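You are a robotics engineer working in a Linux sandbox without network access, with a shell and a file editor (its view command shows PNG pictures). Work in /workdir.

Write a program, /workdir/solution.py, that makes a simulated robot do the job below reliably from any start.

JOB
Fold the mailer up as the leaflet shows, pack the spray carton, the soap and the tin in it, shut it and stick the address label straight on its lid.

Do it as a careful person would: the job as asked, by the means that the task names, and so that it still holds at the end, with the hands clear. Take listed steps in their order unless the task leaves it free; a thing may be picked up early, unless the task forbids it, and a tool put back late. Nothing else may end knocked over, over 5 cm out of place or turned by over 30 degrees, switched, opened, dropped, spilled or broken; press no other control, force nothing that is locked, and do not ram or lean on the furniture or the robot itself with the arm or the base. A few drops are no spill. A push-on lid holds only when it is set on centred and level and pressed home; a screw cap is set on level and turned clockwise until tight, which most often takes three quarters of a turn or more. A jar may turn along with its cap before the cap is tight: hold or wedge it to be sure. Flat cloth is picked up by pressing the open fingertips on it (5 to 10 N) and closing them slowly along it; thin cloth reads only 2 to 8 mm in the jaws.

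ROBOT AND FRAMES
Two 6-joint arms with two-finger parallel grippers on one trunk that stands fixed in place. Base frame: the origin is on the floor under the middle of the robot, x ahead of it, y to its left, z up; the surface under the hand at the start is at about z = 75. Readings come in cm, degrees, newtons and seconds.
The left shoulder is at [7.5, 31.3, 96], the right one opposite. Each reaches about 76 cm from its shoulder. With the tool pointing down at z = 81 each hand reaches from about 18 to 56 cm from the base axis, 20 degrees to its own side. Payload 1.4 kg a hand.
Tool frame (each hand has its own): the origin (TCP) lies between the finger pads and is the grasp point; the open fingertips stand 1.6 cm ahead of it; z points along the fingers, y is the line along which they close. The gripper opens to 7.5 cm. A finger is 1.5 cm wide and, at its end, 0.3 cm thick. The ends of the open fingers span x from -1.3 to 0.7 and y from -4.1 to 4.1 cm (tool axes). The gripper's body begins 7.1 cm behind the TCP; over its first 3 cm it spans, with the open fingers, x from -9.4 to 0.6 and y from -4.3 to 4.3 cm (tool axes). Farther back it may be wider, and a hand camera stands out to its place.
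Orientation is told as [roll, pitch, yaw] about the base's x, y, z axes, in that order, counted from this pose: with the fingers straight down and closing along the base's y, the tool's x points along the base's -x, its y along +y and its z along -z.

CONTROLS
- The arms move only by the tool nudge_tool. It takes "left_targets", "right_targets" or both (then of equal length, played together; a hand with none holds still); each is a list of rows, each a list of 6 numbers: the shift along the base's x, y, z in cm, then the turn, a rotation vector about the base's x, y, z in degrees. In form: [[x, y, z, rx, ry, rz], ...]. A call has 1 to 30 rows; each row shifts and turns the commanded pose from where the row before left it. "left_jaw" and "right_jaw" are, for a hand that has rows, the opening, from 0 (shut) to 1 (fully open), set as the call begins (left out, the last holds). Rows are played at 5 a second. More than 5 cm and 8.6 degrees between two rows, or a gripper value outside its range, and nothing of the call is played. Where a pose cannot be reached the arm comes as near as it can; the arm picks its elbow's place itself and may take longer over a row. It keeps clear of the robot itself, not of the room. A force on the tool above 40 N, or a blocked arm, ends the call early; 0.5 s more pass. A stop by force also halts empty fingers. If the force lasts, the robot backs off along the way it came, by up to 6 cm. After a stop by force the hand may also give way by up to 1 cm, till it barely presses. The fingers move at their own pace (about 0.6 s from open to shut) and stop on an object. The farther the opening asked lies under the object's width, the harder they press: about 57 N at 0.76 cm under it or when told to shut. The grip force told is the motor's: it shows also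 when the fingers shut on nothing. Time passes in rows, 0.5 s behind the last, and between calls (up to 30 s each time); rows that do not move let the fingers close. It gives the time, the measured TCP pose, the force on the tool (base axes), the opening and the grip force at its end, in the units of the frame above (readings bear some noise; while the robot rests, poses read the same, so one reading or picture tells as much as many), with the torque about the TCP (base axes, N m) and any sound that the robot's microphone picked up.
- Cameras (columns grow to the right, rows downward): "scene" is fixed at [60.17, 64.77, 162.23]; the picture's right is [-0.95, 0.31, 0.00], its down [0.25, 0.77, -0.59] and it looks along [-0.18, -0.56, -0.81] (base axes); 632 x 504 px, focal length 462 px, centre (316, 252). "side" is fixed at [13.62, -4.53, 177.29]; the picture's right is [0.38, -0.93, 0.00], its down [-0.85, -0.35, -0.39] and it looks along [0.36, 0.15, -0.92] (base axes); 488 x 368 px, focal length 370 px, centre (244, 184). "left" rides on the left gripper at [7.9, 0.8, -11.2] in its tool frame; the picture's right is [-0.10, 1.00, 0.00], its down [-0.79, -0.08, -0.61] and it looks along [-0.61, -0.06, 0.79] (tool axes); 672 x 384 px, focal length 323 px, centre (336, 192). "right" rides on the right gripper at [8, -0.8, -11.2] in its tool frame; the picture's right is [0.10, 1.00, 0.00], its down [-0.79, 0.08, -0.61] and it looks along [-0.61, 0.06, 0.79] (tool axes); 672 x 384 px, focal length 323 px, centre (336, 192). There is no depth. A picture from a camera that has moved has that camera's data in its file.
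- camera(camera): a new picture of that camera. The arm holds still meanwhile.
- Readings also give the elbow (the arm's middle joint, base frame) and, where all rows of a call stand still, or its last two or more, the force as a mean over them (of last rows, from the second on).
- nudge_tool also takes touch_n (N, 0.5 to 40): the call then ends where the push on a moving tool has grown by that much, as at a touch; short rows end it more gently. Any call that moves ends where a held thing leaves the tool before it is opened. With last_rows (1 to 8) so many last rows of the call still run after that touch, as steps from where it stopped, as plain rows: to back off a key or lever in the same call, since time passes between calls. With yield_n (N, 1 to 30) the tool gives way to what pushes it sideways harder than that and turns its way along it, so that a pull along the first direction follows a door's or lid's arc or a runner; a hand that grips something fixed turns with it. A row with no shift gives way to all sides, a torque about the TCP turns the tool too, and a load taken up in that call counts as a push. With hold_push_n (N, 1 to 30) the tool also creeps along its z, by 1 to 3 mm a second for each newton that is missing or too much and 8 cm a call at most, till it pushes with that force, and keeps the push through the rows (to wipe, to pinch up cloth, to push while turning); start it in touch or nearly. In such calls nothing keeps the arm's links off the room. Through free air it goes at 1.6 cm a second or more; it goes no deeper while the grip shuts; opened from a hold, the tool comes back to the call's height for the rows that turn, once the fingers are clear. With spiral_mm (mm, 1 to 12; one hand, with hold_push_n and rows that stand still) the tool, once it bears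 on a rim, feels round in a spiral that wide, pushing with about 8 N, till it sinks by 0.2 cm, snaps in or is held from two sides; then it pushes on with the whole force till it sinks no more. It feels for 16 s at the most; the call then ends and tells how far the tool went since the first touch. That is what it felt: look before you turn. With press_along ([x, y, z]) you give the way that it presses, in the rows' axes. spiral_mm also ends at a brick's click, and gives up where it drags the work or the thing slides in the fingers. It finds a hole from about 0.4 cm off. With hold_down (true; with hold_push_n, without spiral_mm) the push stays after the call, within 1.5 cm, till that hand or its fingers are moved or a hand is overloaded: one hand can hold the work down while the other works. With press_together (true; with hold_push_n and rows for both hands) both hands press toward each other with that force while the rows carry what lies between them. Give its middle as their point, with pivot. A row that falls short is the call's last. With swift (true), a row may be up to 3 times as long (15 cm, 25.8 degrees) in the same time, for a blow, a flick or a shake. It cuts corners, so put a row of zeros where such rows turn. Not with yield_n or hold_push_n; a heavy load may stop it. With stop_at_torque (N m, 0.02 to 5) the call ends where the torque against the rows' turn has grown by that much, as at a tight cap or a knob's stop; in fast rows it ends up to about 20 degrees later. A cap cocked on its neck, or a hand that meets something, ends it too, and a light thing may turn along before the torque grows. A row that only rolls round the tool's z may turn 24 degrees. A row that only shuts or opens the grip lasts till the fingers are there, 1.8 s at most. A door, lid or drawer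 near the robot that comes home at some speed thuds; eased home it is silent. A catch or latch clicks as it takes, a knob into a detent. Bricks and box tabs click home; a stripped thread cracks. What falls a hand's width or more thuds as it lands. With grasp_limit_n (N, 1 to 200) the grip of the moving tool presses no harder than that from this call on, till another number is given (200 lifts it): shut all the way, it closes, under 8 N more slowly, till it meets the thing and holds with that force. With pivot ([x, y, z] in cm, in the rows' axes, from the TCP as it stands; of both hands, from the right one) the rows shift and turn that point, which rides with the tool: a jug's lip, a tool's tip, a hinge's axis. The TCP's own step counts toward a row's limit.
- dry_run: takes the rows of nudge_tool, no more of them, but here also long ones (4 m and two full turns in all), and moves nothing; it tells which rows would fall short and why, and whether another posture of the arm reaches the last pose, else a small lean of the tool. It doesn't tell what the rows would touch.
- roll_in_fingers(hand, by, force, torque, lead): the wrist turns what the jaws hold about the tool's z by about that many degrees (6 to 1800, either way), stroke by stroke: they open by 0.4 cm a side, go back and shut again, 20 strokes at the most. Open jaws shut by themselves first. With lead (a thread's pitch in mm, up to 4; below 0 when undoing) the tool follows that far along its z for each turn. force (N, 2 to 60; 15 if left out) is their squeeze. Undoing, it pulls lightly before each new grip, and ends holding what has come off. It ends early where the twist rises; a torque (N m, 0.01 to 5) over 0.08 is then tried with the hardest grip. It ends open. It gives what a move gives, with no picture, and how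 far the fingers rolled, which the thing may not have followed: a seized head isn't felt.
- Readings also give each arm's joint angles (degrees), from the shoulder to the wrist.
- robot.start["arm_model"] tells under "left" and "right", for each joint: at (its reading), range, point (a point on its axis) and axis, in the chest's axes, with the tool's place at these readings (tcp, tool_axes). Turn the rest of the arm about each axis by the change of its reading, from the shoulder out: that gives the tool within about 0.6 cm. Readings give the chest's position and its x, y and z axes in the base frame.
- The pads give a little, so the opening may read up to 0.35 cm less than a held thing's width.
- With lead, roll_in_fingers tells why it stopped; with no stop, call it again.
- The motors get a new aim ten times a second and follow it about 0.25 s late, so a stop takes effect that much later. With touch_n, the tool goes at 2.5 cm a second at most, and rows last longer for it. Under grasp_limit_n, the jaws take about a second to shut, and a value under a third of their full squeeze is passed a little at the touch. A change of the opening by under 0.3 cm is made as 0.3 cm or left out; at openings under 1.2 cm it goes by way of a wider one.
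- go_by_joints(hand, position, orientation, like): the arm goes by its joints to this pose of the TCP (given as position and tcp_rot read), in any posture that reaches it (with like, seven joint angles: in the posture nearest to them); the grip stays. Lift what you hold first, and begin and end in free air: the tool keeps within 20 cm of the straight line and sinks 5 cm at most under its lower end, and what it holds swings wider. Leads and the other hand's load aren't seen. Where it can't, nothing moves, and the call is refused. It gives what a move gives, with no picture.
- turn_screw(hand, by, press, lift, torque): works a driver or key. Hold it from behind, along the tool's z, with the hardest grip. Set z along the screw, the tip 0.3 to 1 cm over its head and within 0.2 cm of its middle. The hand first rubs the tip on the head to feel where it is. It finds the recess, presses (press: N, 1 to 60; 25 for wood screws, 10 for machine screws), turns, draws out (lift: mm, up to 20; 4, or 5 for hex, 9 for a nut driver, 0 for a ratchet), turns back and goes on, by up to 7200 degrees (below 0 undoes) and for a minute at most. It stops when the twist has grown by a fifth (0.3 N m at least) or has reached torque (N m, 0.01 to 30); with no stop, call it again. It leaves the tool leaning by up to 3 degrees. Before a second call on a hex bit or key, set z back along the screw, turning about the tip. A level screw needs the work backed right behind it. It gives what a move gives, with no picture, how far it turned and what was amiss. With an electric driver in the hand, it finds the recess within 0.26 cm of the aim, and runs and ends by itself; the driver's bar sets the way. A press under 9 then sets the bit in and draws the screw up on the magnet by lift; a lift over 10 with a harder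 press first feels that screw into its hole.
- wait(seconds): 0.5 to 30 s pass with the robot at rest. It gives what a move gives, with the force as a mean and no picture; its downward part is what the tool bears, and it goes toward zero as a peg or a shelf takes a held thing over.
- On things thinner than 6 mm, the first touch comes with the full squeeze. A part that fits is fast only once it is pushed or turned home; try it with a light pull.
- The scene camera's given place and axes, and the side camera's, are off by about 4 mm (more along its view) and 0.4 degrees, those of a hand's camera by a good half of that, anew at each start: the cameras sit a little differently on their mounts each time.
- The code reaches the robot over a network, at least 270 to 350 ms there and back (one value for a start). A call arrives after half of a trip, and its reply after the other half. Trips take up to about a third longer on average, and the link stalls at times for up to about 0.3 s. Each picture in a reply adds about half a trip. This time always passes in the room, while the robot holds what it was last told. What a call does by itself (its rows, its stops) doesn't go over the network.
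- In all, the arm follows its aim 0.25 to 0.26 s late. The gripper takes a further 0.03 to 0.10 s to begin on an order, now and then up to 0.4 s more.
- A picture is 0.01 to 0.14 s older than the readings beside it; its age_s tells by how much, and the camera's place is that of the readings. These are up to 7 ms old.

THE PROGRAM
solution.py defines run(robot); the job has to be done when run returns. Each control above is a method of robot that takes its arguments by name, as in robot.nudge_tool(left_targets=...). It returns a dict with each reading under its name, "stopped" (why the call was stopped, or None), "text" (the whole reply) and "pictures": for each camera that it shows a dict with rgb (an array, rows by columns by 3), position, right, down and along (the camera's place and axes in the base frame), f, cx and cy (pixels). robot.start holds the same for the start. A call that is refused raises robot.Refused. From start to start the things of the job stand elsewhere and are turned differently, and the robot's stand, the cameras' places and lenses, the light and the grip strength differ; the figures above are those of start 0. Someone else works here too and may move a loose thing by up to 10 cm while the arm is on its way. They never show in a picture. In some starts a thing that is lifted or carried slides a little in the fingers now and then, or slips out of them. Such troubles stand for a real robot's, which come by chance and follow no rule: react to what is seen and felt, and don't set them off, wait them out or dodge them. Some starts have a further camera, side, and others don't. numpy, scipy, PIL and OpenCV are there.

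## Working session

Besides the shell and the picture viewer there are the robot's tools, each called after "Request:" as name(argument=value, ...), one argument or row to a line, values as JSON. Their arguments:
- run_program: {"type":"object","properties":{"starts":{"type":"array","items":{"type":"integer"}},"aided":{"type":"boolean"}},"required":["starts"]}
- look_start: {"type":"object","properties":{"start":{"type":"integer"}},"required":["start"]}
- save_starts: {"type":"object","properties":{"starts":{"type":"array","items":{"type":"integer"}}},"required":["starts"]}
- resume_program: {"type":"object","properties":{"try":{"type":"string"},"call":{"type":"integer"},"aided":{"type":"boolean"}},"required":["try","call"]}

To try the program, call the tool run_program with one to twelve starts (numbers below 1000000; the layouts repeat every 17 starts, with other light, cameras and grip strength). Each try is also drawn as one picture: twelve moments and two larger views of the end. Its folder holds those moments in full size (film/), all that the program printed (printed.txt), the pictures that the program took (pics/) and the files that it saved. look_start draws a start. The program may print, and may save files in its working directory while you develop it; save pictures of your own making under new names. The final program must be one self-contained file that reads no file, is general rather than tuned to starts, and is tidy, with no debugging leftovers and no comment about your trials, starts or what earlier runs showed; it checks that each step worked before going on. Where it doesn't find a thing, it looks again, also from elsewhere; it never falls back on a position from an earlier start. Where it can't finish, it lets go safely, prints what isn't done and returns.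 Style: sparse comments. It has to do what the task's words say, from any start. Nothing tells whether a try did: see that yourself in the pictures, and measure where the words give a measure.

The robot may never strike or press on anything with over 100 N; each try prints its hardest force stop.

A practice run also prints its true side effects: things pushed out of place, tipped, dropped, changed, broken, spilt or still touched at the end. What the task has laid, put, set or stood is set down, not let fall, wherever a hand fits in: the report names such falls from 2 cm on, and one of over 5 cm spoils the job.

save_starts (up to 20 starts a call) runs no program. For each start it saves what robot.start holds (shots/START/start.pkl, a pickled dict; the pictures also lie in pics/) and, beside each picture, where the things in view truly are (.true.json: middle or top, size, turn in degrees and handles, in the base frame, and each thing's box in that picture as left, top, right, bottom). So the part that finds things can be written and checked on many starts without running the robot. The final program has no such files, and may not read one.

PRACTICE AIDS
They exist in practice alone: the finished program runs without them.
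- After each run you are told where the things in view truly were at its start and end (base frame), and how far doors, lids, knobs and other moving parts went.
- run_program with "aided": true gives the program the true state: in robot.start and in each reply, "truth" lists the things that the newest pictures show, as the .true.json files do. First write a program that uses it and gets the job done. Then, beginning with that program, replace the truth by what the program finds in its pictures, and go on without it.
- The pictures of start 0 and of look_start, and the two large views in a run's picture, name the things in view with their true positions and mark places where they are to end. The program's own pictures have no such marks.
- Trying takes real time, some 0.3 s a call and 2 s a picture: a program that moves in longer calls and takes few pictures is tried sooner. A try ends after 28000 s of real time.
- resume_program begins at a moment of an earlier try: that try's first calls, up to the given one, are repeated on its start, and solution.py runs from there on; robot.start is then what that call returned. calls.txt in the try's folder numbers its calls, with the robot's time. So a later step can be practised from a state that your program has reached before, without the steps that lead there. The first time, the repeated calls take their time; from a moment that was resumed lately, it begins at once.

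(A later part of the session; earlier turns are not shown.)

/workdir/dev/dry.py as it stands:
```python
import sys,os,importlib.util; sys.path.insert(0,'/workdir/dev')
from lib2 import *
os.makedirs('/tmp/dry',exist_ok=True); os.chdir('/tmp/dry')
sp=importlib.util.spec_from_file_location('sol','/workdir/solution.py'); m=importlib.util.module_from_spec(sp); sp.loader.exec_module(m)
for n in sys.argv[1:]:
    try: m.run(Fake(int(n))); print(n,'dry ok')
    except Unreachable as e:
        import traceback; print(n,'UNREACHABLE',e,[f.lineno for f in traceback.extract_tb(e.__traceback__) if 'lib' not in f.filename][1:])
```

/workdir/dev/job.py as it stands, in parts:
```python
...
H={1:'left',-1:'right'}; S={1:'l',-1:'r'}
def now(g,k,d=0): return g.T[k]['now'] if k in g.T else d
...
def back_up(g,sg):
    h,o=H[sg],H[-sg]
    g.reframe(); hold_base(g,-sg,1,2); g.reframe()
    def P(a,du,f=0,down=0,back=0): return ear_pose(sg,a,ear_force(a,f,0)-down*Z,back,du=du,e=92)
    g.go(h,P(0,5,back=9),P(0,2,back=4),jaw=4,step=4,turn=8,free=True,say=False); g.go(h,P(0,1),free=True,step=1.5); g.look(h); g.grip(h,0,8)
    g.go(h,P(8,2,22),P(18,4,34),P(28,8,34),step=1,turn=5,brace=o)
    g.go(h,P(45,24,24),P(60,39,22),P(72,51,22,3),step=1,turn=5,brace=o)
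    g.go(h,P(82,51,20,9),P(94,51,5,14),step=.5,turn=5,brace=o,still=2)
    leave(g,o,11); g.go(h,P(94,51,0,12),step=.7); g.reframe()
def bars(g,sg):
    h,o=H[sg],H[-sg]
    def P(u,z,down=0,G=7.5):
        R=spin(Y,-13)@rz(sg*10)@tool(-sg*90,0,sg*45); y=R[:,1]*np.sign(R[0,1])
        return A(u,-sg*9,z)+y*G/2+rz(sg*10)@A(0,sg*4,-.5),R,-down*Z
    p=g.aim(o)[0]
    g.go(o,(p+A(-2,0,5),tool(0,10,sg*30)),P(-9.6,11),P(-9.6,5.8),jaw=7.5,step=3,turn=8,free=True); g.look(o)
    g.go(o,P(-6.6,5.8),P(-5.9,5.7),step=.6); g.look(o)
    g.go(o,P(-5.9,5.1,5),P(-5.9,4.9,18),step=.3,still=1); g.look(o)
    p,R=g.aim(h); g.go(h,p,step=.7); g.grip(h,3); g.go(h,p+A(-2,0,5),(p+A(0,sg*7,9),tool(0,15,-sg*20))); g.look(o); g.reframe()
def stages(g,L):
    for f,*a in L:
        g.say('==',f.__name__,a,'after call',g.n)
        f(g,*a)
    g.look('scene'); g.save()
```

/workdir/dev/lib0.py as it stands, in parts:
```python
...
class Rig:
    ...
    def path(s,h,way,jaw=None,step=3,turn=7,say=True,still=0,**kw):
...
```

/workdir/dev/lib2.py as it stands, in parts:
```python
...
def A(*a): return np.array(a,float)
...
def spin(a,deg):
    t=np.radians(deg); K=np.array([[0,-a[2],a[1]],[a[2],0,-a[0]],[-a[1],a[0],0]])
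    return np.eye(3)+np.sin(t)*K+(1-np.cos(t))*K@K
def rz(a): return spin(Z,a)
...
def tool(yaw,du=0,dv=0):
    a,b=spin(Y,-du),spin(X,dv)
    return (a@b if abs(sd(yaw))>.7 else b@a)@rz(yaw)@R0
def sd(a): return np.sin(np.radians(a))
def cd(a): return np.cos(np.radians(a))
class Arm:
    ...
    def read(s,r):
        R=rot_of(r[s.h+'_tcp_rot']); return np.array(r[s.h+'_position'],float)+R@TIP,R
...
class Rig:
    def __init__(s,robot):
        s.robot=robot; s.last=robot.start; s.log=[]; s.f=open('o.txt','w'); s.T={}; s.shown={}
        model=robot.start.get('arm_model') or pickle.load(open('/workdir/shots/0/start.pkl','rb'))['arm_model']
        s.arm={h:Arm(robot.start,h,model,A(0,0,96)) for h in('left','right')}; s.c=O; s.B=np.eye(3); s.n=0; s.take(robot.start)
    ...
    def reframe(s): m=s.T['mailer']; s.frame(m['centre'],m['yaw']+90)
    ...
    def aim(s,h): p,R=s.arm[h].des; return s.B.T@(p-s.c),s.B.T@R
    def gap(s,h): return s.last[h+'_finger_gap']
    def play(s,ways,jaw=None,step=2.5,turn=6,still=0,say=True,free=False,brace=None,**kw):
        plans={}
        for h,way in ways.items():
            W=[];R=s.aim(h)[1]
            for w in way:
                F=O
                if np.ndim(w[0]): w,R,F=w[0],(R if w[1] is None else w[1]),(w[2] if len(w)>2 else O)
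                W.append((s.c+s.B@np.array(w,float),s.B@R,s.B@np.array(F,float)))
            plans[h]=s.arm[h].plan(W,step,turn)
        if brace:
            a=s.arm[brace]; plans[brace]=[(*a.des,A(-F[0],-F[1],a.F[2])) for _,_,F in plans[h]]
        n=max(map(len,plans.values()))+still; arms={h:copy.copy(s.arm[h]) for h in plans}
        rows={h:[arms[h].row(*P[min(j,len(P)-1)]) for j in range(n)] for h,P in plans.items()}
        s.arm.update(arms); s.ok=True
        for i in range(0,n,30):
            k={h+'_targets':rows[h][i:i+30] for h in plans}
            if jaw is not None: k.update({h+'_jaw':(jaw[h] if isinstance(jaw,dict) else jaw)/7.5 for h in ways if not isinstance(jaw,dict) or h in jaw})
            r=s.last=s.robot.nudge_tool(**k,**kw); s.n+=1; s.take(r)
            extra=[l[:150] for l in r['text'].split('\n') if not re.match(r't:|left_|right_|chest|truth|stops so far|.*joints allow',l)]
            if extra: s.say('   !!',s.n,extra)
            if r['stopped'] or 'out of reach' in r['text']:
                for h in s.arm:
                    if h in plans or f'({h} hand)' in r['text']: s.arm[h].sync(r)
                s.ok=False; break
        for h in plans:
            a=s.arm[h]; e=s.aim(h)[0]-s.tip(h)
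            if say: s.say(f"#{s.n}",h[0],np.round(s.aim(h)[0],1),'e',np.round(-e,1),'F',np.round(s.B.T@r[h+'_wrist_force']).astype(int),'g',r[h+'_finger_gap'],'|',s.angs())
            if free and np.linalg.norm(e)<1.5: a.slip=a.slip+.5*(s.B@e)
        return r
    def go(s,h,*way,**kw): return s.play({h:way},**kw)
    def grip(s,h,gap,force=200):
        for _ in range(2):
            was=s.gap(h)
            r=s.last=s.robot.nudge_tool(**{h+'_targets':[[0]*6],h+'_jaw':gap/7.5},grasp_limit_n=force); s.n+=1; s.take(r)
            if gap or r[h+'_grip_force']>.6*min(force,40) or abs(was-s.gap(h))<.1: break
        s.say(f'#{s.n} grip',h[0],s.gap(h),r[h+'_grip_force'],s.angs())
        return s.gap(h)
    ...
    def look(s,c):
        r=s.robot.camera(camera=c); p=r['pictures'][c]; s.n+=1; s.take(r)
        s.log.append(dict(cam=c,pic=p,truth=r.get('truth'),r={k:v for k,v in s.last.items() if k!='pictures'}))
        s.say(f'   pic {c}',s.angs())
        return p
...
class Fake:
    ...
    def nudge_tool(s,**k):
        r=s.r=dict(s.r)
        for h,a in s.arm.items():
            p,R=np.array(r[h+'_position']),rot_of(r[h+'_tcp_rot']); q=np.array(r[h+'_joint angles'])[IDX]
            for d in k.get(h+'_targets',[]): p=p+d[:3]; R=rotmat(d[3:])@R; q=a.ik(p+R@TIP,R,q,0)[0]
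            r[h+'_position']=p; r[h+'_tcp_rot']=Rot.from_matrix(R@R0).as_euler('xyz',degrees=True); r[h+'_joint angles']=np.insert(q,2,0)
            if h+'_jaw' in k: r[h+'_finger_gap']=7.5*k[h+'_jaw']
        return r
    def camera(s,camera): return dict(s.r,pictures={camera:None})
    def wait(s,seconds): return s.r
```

```bash
cd /workdir; cat > dev/model.py <<'E'
import numpy as np, cv2
from lib2 import A,X,Y,Z,O,spin
def both(h): return h+[(u,-v) for u,v in h[::-1]]
def outline():
    P={'base':(None,None,None,both([(-5.64,9.83),(5.64,9.83)])),
       'fwa':('base',(-5.64,0),Y,both([(-11.45,0),(-11.7,.7),(-12.5,1.1),(-12.5,9.48),(-5.64,9.48)])),
       'bwa':('base',(5.64,0),-Y,both([(5.64,9.48),(12.53,9.48)])),
       'li':('bwa',(12.53,0),-Y,both([(12.53,8.7),(23.5,8.7)])),
       'tuck':('li',(23.5,0),-Y,both([(23.5,8.3),(28,8.2),(29.2,7.6),(29.65,6.4)]))}
    ear=[(5.9,9.48),(5.9,14.3),(6.3,14.55),(10.8,14.55),(12.2,12.1),(12.3,9.48)]
    for c,s in(('l',1),('r',-1)):
        for name,parent,v,pts in(('fea','fwa',9.48,[(-u,w) for u,w in ear]),('bea','bwa',9.48,ear),
            ('lwi','li',8.7,[(12.8,8.7),(13,10.2),(14,11.9),(15.5,13.4),(17.3,14.6),(20.6,14.6),(22.7,8.7)]),
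            ('owa','base',9.83,[(-5.75,9.83),(-5.75,16.73),(5.75,16.73),(5.75,9.83)]),
            ('wto',c+'owa',16.73,[(-5.4,16.73),(-5.4,17.41),(5.4,17.41),(5.4,16.73)]),
            ('iwa',c+'wto',17.41,[(-5.4,17.41),(-5.1,24),(5.1,24),(5.4,17.41)])):
            P[c+name]=(parent,(0,s*v),s*X,[(u,s*w) for u,w in pts])
    return P
CUT=outline()
def fold(ang):
    T={}
    for k,(parent,at,axis,_) in CUT.items():
        if parent is None: T[k]=(np.eye(3),.15*Z); continue
        R,t=T[parent]; Q=spin(axis,ang.get(k,0)); p=A(*at,0); T[k]=(R@Q,t+R@(p-Q@p))
    return T
def hand(gap):
    parts={}
    def block(x0,x1,y0,y1,d): return [(x,y,-d) for x in np.linspace(x0,x1,int(abs(x1-x0)/.5)+2) for y in np.linspace(y0,y1,int(abs(y1-y0)/.5)+2)]
    for s in(1,-1):
        for name,ds in(('tip',(0,.5,1,1.5)),('finger',np.arange(2,8.8,.4))):
            parts[name+'+-'[s<0]]=[p for d in ds for p in block(-np.interp(d,[0,1,2,3,4,5,6,7,7.7],[.4,1.1,1.9,2.6,3.3,4.2,5.4,7.2,9.4]),.6,s*(gap/2+.05*d),s*(gap/2+.17+.32*min(d,7.7)),d)]
    parts['slide']=[p for d in np.arange(8.7,11.5,.5) for p in block(-9.4,.6,-4.3,4.3,d)]
    parts['motor']=[(-4.4+r*np.cos(a),r*np.sin(a),-d) for d in np.arange(11.5,24,.5) for r in[2.8 if d<17 else 3.6] for a in np.arange(0,6.28,.15)]
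    parts['cam']=[(x,0,-13.9) for x in np.arange(-1.5,8,.4)]+[p for d in np.arange(12.3,15.6,.5) for p in block(7.1,10.3,-2.2,2.2,d)]
    return {k:np.array(v)-A(.1,0,0) for k,v in parts.items()}
def hits(ang,tip,R,gap,margin=.1):
    out=set(); T=fold(ang)
    for part,P in hand(gap).items():
        P=tip+P@R.T
        if part[:3]!='tip' and P[:,2].min()<margin: out.add(part+':table')
        for k,(Q,t) in T.items():
            L=(P-t)@Q; L=L[np.abs(L[:,2])<.15+margin]; poly=np.array(CUT[k][3],'f4')
            lo,hi=poly.min(0)-margin,poly.max(0)+margin; L=L[((L[:,:2]>lo)&(L[:,:2]<hi)).all(1)]
            if any(cv2.pointPolygonTest(poly,(float(x),float(y)),True)>-margin for x,y,_ in L): out.add(part+':'+k)
    return out
E
python3 - <<'E'
s=open('/workdir/dev/lib2.py').read()
s=s.replace("""        s.arm.update(arms); s.ok=True
""","""        s.arm.update(arms); s.ok=True
        if isinstance(s.robot,Fake):
            import model,inspect
            for h,P in plans.items():
                G=s.gap(h) if jaw is None or h not in ways or (isinstance(jaw,dict) and h not in jaw) else jaw[h] if isinstance(jaw,dict) else jaw
                hit={}
                for j,(p,R,_) in enumerate(P):
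                    for k in model.hits(s.state,s.B.T@(p-s.c),s.B.T@R,G): hit.setdefault(k,[]).append(j+1)
                if hit and h in ways: print('  L',[f.lineno for f in inspect.stack() if 'job' in f.filename][0],h[0],len(P),' '.join(f'{k}[{v[0]}-{v[-1]}]' for k,v in sorted(hit.items())))
""")
s=s.replace("s.T={}; s.shown={}","s.T={}; s.shown={}; s.state={}")
open('/workdir/dev/lib2.py','w').write(s)
s=open('/workdir/dev/job.py').read()
i=s.index('def bars('); j=s.index('def stages')
s=s[:i]+'''def bars(g,sg):
    h,o=H[sg],H[-sg]; g.state.update(bwa=90)
    R=rz(sg*15)@tool(-sg*90,0,sg*45); out=rz(sg*15)@A(0,-sg,0)
    def P(u,z,F=O): return A(u,-sg*9,z-.2)-3.5*out,R,F
    g.go(o,(A(-6,-sg*13,16),tool(sg*45,10,sg*30)),(A(-6,-sg*13,15),tool(-sg*30,15,sg*30)),jaw=7,step=3,turn=8,say=False)
    a=now(g,'fwa'); g.reframe(); c=-5.64+2.6*sd(a)-6.56*cd(a); z=.15+6.56*sd(a)+2.6*cd(a); u=c+3.7
    g.go(o,P(u,11),P(u,z+1.2),step=3,turn=8,free=True); g.look(o)
    g.go(o,P(u,z+.1),P(u,z,A(1,0,-4)),step=.4); g.look(o)
    g.go(o,P(u+.8,z-.1,A(3,0,-6)),P(.4,6.7,A(2,0,-10)),step=.4); g.look(o); g.state.update(fwa=90)
    g.go(o,P(.2,6.7,-22*Z),still=1); g.look(o)
    p,R=g.aim(h); g.go(h,p,step=.7); g.grip(h,3); g.go(h,p+A(-2,0,5),(p+A(-2,sg*7,9),tool(0,20,-sg*20))); g.look(o); g.reframe()
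'''+s[j:]
open('/workdir/dev/job.py','w').write(s)
E
cat > solution.py <<'E'
import sys; sys.path.insert(0,'/workdir/dev')
from job import *
def run(robot):
    g=Rig(robot); g.look('scene'); g.reframe(); g.state.update(fwa=70,lfea=103,rfea=103,lbea=92,rbea=96,liwa=20,riwa=20)
    if isinstance(robot,Fake): g.T['fwa']={'now':70}
    stages(g,[(back_up,1),(bars,1),(roll,1)])
E
sed -i "s/def camera(s,camera): return dict(s.r,/def camera(s,camera): return dict(s.r,truth=None,/; s/r=s.r=dict(s.r)$/r=s.r=dict(s.r,truth=None)/" dev/lib2.py
AT=39,7 python3 dev/dry.py 3 | tail -30; grep -n 'def ' dev/job.py | tail -8
```

```text
  L 101 r 9 tip+:base[3-9] tip-:base[3-9]
  L 141 l 4 finger+:lbea[1-1] finger-:lbea[1-1] tip+:lbea[1-4] tip-:lbea[1-4]
  L 142 l 10 tip+:lbea[1-5] tip-:lbea[1-5]
  L 12 r 12 tip+:base[1-7] tip-:base[1-7]
  L 149 r 17 finger-:li[1-1] finger-:rlwi[1-1] finger-:tuck[1-2]
  L 151 r 9 finger+:rlwi[6-9]
  L 152 r 5 finger+:rlwi[1-5] tip-:rfea[3-5]
  L 153 r 7 finger+:bwa[7-7] finger+:li[4-7] finger+:rbea[7-7] finger+:rlwi[1-7] finger-:rfea[1-2] slide:rlwi[5-7] tip-:rfea[1-7]
  L 154 r 5 finger+:bwa[1-5] finger+:li[1-5] finger+:rbea[1-5] finger+:rlwi[1-5] finger-:rfea[1-5] slide:rlwi[1-5]
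  L 155 l 4 finger+:lbea[1-4] finger-:lbea[1-4] tip+:lbea[1-4] tip-:lbea[1-4]
  L 121 l 20 finger-:liwa[3-3] tip+:liwa[4-5] tip-:liwa[3-4]
  L 126 l 1 finger-:lfea[1-1] tip-:lfea[1-1]
  L 126 l 1 finger-:lfea[1-1] tip-:lfea[1-1]
  L 128 l 5 finger-:lfea[1-5] tip-:lfea[1-2]
3 dry ok
119:    def E(a,out,deep=2): return P(panel(*a,6.6)+A(.6,0)-deep*A(sd(out-14),cd(out-14)),out)
131:def test_roll(g,sg):
133:def front(g,sg):
136:def back_up(g,sg):
139:    def P(a,du,f=0,down=0,back=0): return ear_pose(sg,a,ear_force(a,f,0)-down*Z,back,du=du,e=92)
145:def bars(g,sg):
148:    def P(u,z,F=O): return A(u,-sg*9,z-.2)-3.5*out,R,F
156:def stages(g,L):
```

```bash
cd /workdir; python3 - <<'E'
s=open('/workdir/dev/job.py').read()
i=s.index('def bars('); j=s.index('def stages')
s=s[:i]+'''def bars(g,sg):
    h,o=H[sg],H[-sg]; g.state.update(bwa=90)
    R=tool(-sg*90,0,sg*45)
    def P(u,z,F=O): return A(u,-sg*4,z-.45),R,F
    g.go(o,(A(-6,-sg*15,14),tool(sg*80,10,sg*30)),(A(-7,-sg*15,15),tool(0,20,sg*30)),(A(-5,-sg*10,14),tool(-sg*70,10,sg*35)),jaw=5.6,step=3,turn=8,say=False)
    a=now(g,'fwa'); g.reframe(); c=-5.64+2.6*sd(a)-6.56*cd(a); z=.15+6.56*sd(a)+2.6*cd(a); u=c+2.9
    g.go(o,P(u,11),P(u,z+1.2),step=3,turn=8,free=True); g.look(o)
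    g.go(o,P(u,z+.1),P(u,z,A(1,0,-4)),step=.4); g.look(o)
    g.go(o,P(u+.8,z-.1,A(3,0,-6)),P(-.3,6.7,A(2,0,-10)),step=.4); g.look(o); g.state.update(fwa=90)
    g.go(o,P(-.4,6.7,-22*Z),still=1); g.look(o)
    p,R=g.aim(h); g.go(h,p,step=.7); g.grip(h,3); g.go(h,p+A(-2,0,5),(p+A(-2,sg*7,9),tool(0,20,-sg*20))); g.look(o); g.reframe()
'''+s[j:]
s=s.replace("P(0,5,back=9),P(0,2,back=4),jaw=4,step=4,turn=8,free=True,say=False); g.go(h,P(0,1),free=True","P(0,14,back=9),P(0,10,back=4),jaw=4,step=4,turn=8,free=True,say=False); g.go(h,P(0,9),free=True").replace("P(8,2,22),P(18,4,34),P(28,8,34)","P(8,9,22),P(18,9,34),P(28,10,34)")
open('/workdir/dev/job.py','w').write(s)
E
sed -i 's/(back_up,1),(bars,1),(roll,1)/(back_up,-1),(bars,-1),(roll,-1)/' solution.py
AT=39,7 python3 dev/dry.py 3 | tail -30
```

```text
  L 101 l 9 tip+:base[3-9] tip-:base[3-9]
  L 141 r 6 finger+:rbea[1-2] tip+:rbea[1-6] tip-:rbea[1-3]
  L 142 r 9 tip+:rbea[1-4]
  L 12 l 12 tip+:base[1-7] tip-:base[1-7]
  L 152 l 5 finger+:lfea[3-5]
  L 153 l 7 finger+:lfea[1-7] finger-:lbea[6-7]
  L 154 l 5 finger+:lfea[1-5] finger-:lbea[1-5]
  L 155 r 4 finger+:rbea[1-4] tip+:rbea[1-4] tip-:rbea[1-4]
  L 121 r 20 finger+:riwa[3-3] tip+:riwa[3-4] tip-:riwa[4-5]
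  L 126 r 1 finger+:rfea[1-1] tip+:rfea[1-1]
  L 126 r 1 finger+:rfea[1-1] tip+:rfea[1-1]
  L 128 r 5 finger+:rfea[1-5] tip+:rfea[1-2]
3 dry ok
```

```bash
cd /workdir; cat solution.py; cat dev/job.py
```

```text
import sys; sys.path.insert(0,'/workdir/dev')
from job import *
def run(robot):
    g=Rig(robot); g.look('scene'); g.reframe(); g.state.update(fwa=70,lfea=103,rfea=103,lbea=92,rbea=96,liwa=20,riwa=20)
    if isinstance(robot,Fake): g.T['fwa']={'now':70}
    stages(g,[(back_up,-1),(bars,-1),(roll,-1)])
import sys; sys.path.insert(0,'/workdir/dev')
from lib2 import *
H={1:'left',-1:'right'}; S={1:'l',-1:'r'}
def now(g,k,d=0): return g.T[k]['now'] if k in g.T else d
def torque(a,length,rest=None):
    return .03*length*(min(a,13+.43*(a-13)) if rest is None else a-rest)
def park(g,*sides,z=18):
    g.play({H[sg]:[(A(*g.aim(H[sg])[0][:2],max(g.aim(H[sg])[0][2],z-6)),None),(g.B.T@(A(27,sg*28+g.c[1]/2,75+z)-g.c),g.B.T@tool(0))] for sg in sides},step=4,turn=8,say=False)
def press(g,h,p,R,F=18,jaw=0,z=10):
    p=A(*p); g.go(h,(p+z*Z,R),p+1.3*Z,jaw=jaw,step=3,turn=8,say=False,free=True); g.go(h,p,(p,None,-F*Z),step=.7)
def leave(g,h,d=7):
    p,R=g.aim(h); g.go(h,p,p-R[:,2]*d,say=False)
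def place(g,target,V=14):
    g.reframe(); c0=g.c.copy(); a0=np.degrees(np.arctan2(g.B[1,0],g.B[0,0])); P={sg:A(0,V*sg,.3) for sg in H}
    R={s:g.B.T@tool(0,15,-s*(14-V)*2) for s in H}
    g.play({H[s]:[(P[s]+10*Z,R[s]),P[s]+1.3*Z] for s in H},jaw=0,step=3,say=False,free=True)
    g.play({H[s]:[P[s],(P[s],None,-8*Z)] for s in H},step=.7,say=False)
    d=g.B.T@(A(*target,75)-c0); n=6
    def at(s,t):
        Q=rz(-a0*t); way=Q@P[s]+d*t; v=rz(-a0*(t+.01))@P[s]+d*(t+.01)-way
        return way,R[s],-8*Z+3*v/(np.linalg.norm(v)+1e-3)
    g.play({H[s]:[at(s,k/n) for k in range(1,n+1)] for s in H},step=1,turn=3,still=1)
    g.play({H[s]:[at(s,1)[0],at(s,1)[0]+10*Z] for s in H}); g.reframe()
class Flap:
    GAP=5
    def __init__(s,u,v,L,length):
        s.sg=np.sign(v); s.hinge=A(u,v,.15); s.d=Y*s.sg; s.L=L; s.length=length; s.h=H[s.sg]
    def at(s,a,r,tilt,along=0,across=0,off=0,down=0):
        Q=spin(X*s.sg,a); T=spin(X*s.sg,-tilt)
        return s.hinge+Q@(s.d*r-Z*(.15+off))-T@s.d*s.GAP/2,T@tool(0,6),Q@(Z*across-s.d*along)-down*Z
    def lift(s,g,P=8.5):
        h,L=s.h,s.L
        for i in range(4):
            g.reframe()
            g.go(h,*[s.at(0,L+1.1,8,off=-z) for z in ((9,1.2) if i==0 else (2.5,1.2))],jaw=s.GAP,step=3,turn=8,free=True,say=False)
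            g.go(h,s.at(0,L+1.1,8,down=4),s.at(0,L-.2,8,3.5,down=4),s.at(0,L,8,P,down=4),step=.5,still=1,say=False)
            d0=(g.tip(h)-g.aim(h)[0])@s.d
            g.go(h,s.at(0,L,8,P,down=2),s.at(0,L,8,P),s.at(8,L,8,P,1),step=.2)
            d1=(g.tip(h)-g.aim(h)[0])@s.d; g.say('pick',round(d0,1),round(d1,1))
            if d1>-2.2: return True
            g.go(h,s.at(0,L,8,off=-2.5),say=False)
    def push(s,a,r): return torque(a,s.length)/r
def flaps(g,sg):
    h,o=H[sg],H[-sg]; g.reframe()
    press(g,o,(7,-sg*3.5,.3),tool(0,20,sg*30),20)
    f=Flap(1,17.1*sg,6.9,11); L=f.L; g.look(h)
    f.lift(g)
    g.go(h,*[f.at(a,L,8,9,1.5) for a in(20,30,40,50,60)],step=.8)
    g.go(h,f.at(45,L,8,2),f.at(30,L+1,8),f.at(35,L+3,8),step=1.5)
    f=Flap(8.5,9.48*sg,5.12,6.3); L=f.L
    f.lift(g)
    g.go(h,*[f.at(a,L,8,9,1.5) for a in(18,28,38)],step=.6)
    g.go(h,f.at(25,L,8,3),f.at(15,L+1,8),f.at(3,L+1.3,28),f.at(0,L+.8,30,down=1),step=1)
    g.go(h,f.at(0,L-.6,30,2,down=1),f.at(15,L-1,30,2,1),*[f.at(a,3.8,30,1,f.push(a,3.8)) for a in(30,45,65)],step=.7)
    g.go(h,*[f.at(a,3.8,np.interp(a,[90,150],[28,18]),0,f.push(a,3.8),.15) for a in np.linspace(80,172,8)],f.at(176,3.8,18,0,12,.15),step=1.2,still=3)
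    g.go(h,*[f.at(a,r,20) for a,r in((172,3.8),(150,3.8),(120,4),(90,4.5),(80,8))],step=1.5)
    leave(g,o,9); g.look(h); park(g,1,-1)
def ear_pose(sg,a,F=O,back=0,e=97,du=None):
    R=tool(0,du or np.interp(a,[0,40,90],[5,42,48])); Q=spin(Y,-a); arm=Q@A(4.6,0,3.6)
    return (A(5.64,sg*(9.48+3.6*cd(e)),.15)+arm+R[:,2]*(1-back),R,F)
def grip_ear(g,sg,a,force,du=None):
    h=H[sg]
    g.go(h,ear_pose(sg,a,back=9,du=du),ear_pose(sg,a,back=4,du=du),jaw=4,step=4,turn=8,free=True,say=False); g.go(h,ear_pose(sg,a,du=du),free=True,say=False,step=1.5); g.look(h)
    g.grip(h,0,force)
def ear_force(a,T,down):
    arm=spin(Y,-a)@A(4.6,0,3.6); n=unit(A(-arm[2],0,arm[0]))
    return n*(T+down*arm[0])/np.linalg.norm(arm)-down*Z
def back_wall(g,sg):
    h,o=H[sg],H[-sg]
    g.reframe(); press(g,o,(2,-1*sg,.3),tool(0,30,28*sg),20); grip_ear(g,sg,0,10)
    F=lambda a,k=1:ear_force(a,(torque(a,19)+np.interp(a,[35,50],[0,14]))*k,0)
    for b in (33,66,99): g.go(h,*[ear_pose(sg,a,F(a)) for a in np.linspace(b-33,b,5)[1:]],step=1,brace=o)
    g.go(h,*[ear_pose(sg,a,F(a,(a-45)/45)) for a in(75,60,45)],step=1.5,brace=o)
    g.grip(h,4); leave(g,h); leave(g,o); park(g,1,-1)
def front_wall(g,sg):
    o,h=H[sg],H[-sg]; V=-sg*5.5; G=5; g.reframe()
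    def pad(p,du,out,F=O,G=G): R=tool(90*sg,du,sg*out); return A(*p)+R[:,1]*G/2*-sg,R,F
    grip_ear(g,sg,0,30,24); p,R,_=ear_pose(sg,0,du=24); hinge=A(12.53,0,.15)
    pitch=lambda t:(hinge+spin(Y,t)@(p-hinge),spin(Y,t)@R)
    g.go(o,pitch(7),pitch(15),step=1,turn=3,still=1)
    g.go(h,pad((-12.9,V,13),5,15,G=7.5),pad((-12.9,V,8),15,15,G=7.5),jaw=7.5,step=3,turn=8,free=True,say=False); g.look(h)
    g.go(h,pad((-12.8,V,4.7),20,15,G=7.5),pad((-10.9,V,3.8),20,15,G=7.5),step=1)
    g.play({h:[g.aim(h)],o:[pitch(15),pitch(8)]},jaw={h:0},step=.5,turn=2,grasp_limit_n=30)
    g.grip(h,0,30); g.grip(o,3); leave(g,o,6)
    g.go(h,pad((-5.64,V,5.6),0,25,G=0),step=1,turn=4)
    g.go(h,pad((-5.64,V,3.2),0,25,G=0),step=1)
    hold_base(g,sg)
    def P(a,r,out,du,f=1,along=0):
        Q=spin(Y,a); return pad(A(-5.64,V,.15)+Q@A(-r,0,-.2),du,out,Q@A(along*f,0,f*torque(a,19)/r))
    g.reframe()
    g.go(h,P(85,3.6,28,3,.3),P(80,5.9,30,12,.6,-3),jaw=G,brace=o,step=1)
    g.go(h,*[P(a,5.7,30,10,1.1) for a in(90,105,118,127)],brace=o,step=1)
    g.wait(20)
    g.go(h,*[P(a,r,30,10,f) for a,r,f in((115,5.7,.7),(100,5.7,.3),(80,5.7,0))],on_wall(-sg,0,4.5),brace=o,step=1.5)
    g.grip(h,0,40); leave(g,o,10); g.by(h,O); g.go(h,(g.aim(h)[0],None,-10*Z))
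def on_wall(sg,n,v,r=4.3,F=O,out=30):
    return A(-5.64,sg*v,.15)+spin(Y,-11)@A(n,0,r),tool(-sg*90,11,-sg*out),A(F[0],F[1]*sg,0)
def hold_base(g,sg,u=1.5,v=5):
    o=H[sg]; spot=A(u,v*sg,.3); R=tool(-90*sg,0,-30*sg)
    g.go(o,(spot-10*R[:,2],R),spot+1.5*Z,jaw=0,step=3,turn=8,free=True,say=False)
    g.go(o,spot,(spot,None,-18*Z),step=.7)
def front_ear(g,sg):
    h,o=H[sg],H[-sg]; g.reframe()
    def P(n,v,G=5.4,r=4.3,F=O): return on_wall(sg,n-G/2,v,r,F,34)
    g.go(h,P(-2.2,16,r=11),P(-2.2,13.5),jaw=5.4,step=3,turn=8,free=True,say=False); g.look(h)
    g.go(h,P(0,13.5,F=(.5,0)),P(2,13.1,F=(1.5,-.5)),P(3.3,11.9,F=(1.5,-1)),P(3.4,10.2,F=(.5,-2)),step=1,brace=o)
    g.go(h,P(3.3,9.8,4.2,F=(0,-2)),P(3.3,7.8,4.2,F=(0,-3)),jaw=4.2,step=.7,brace=o,grasp_limit_n=200)
    g.go(h,P(.1,7,0),jaw=0,step=.3,brace=o,grasp_limit_n=30); g.grip(h,0,30)
def let_go(g,sg,ear=True):
    h=H[sg]; p=g.aim(h)[0]; v=abs(p[1])
    g.go(h,on_wall(sg,0,v),on_wall(sg,1,v),jaw=4.2,step=.4,grasp_limit_n=200); g.go(h,on_wall(sg,1,v+1,8.5),on_wall(sg,1,v+3,12))
def panel(a1,a2,a3,s):
    d=lambda a:A(cd(a),sd(a)); t=a1+a2+a3
    return A(9.83,.15)+6.9*d(a1)+.68*d(a1+a2)+s*d(t)+.2*d(t-90)
def roll(g,sg,U=-.5,du=25):
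    h,o=H[sg],H[-sg]
    def P(vz,out,G=0,F=(0,0)):
        R=tool(0,du,-sg*out); return A(U,sg*vz[0],vz[1])+R[:,1]*sg*G/2,R,A(0,sg*F[0],F[1])
    def E(a,out,deep=2): return P(panel(*a,6.6)+A(.6,0)-deep*A(sd(out-14),cd(out-14)),out)
    g.go(h,P((26,9),30),P((26,1.2),38),jaw=0,step=3,turn=8,free=True,say=False); g.look(h)
    g.go(h,P((23.2,.7),38),E((13,6,22),38),E((30,12,26),32),P(panel(45,16,30,4.7),25),P(panel(60,25,32,4.7),20),step=1.2)
    g.go(h,P(panel(68,14,52,4.9),20,7.5),jaw=7.5,step=.6,grasp_limit_n=200)
    g.go(h,P((6,9.6),17,7.5,(-1,-1)),P((4.7,7.6),15,7.5,(0,-2)),step=1)
    g.go(h,P((4.9,5.6),8,5.8,(0,-2)),jaw=5.8,step=.5)
    g.go(h,P((5.6,4.4),3,4.6,(0,-2)),jaw=4.6,step=.5); g.look(h)
    for G,z in ((3.6,3.6),(2.6,3.1),(1.9,3),(1.4,3)): g.go(h,P((10.1-G,z),0,G,(0,-1)),jaw=G,step=.4)
    g.look(h); g.grip(h,0,15); g.grip(h,0,40); g.look(h)
    g.go(h,P((9.5,2.8),0,0,(0,-15)),still=3); g.look(h)
    g.go(h,P((9.5,3.2),0),jaw=3,grasp_limit_n=200,still=3); g.look(h)
    leave(g,h,9); g.look(h)
def test_roll(g,sg):
    g.reframe(); hold_base(g,-sg,0,7); roll(g,sg); leave(g,H[-sg],10); park(g,1,-1)
def front(g,sg):
    front_wall(g,sg); front_ear(g,sg); g.go(H[sg],(g.aim(H[sg])[0],None,-10*Z)); let_go(g,-sg)
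    front_ear(g,-sg); g.go(H[-sg],(g.aim(H[-sg])[0],None,-10*Z)); let_go(g,sg); g.reframe(); hold_base(g,sg,1,5); let_go(g,-sg); leave(g,H[sg],10); g.look(H[sg]); park(g,1,-1)
def back_up(g,sg):
    h,o=H[sg],H[-sg]
    g.reframe(); hold_base(g,-sg,1,2); g.reframe()
    def P(a,du,f=0,down=0,back=0): return ear_pose(sg,a,ear_force(a,f,0)-down*Z,back,du=du,e=92)
    g.go(h,P(0,14,back=9),P(0,10,back=4),jaw=4,step=4,turn=8,free=True,say=False); g.go(h,P(0,9),free=True,step=1.5); g.look(h); g.grip(h,0,8)
    g.go(h,P(8,9,22),P(18,9,34),P(28,10,34),step=1,turn=5,brace=o)
    g.go(h,P(45,24,24),P(60,39,22),P(72,51,22,3),step=1,turn=5,brace=o)
    g.go(h,P(82,51,20,9),P(94,51,5,14),step=.5,turn=5,brace=o,still=2)
    leave(g,o,11); g.go(h,P(94,51,0,12),step=.7); g.reframe()
def bars(g,sg):
    h,o=H[sg],H[-sg]; g.state.update(bwa=90)
    R=tool(-sg*90,0,sg*45)
    def P(u,z,F=O): return A(u,-sg*4,z-.45),R,F
    g.go(o,(A(-6,-sg*15,14),tool(sg*80,10,sg*30)),(A(-7,-sg*15,15),tool(0,20,sg*30)),(A(-5,-sg*10,14),tool(-sg*70,10,sg*35)),jaw=5.6,step=3,turn=8,say=False)
    a=now(g,'fwa'); g.reframe(); c=-5.64+2.6*sd(a)-6.56*cd(a); z=.15+6.56*sd(a)+2.6*cd(a); u=c+2.9
    g.go(o,P(u,11),P(u,z+1.2),step=3,turn=8,free=True); g.look(o)
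    g.go(o,P(u,z+.1),P(u,z,A(1,0,-4)),step=.4); g.look(o)
    g.go(o,P(u+.8,z-.1,A(3,0,-6)),P(-.3,6.7,A(2,0,-10)),step=.4); g.look(o); g.state.update(fwa=90)
    g.go(o,P(-.4,6.7,-22*Z),still=1); g.look(o)
    p,R=g.aim(h); g.go(h,p,step=.7); g.grip(h,3); g.go(h,p+A(-2,0,5),(p+A(-2,sg*7,9),tool(0,20,-sg*20))); g.look(o); g.reframe()
def stages(g,L):
    for f,*a in L:
        g.say('==',f.__name__,a,'after call',g.n)
        f(g,*a)
    g.look('scene'); g.save()
```

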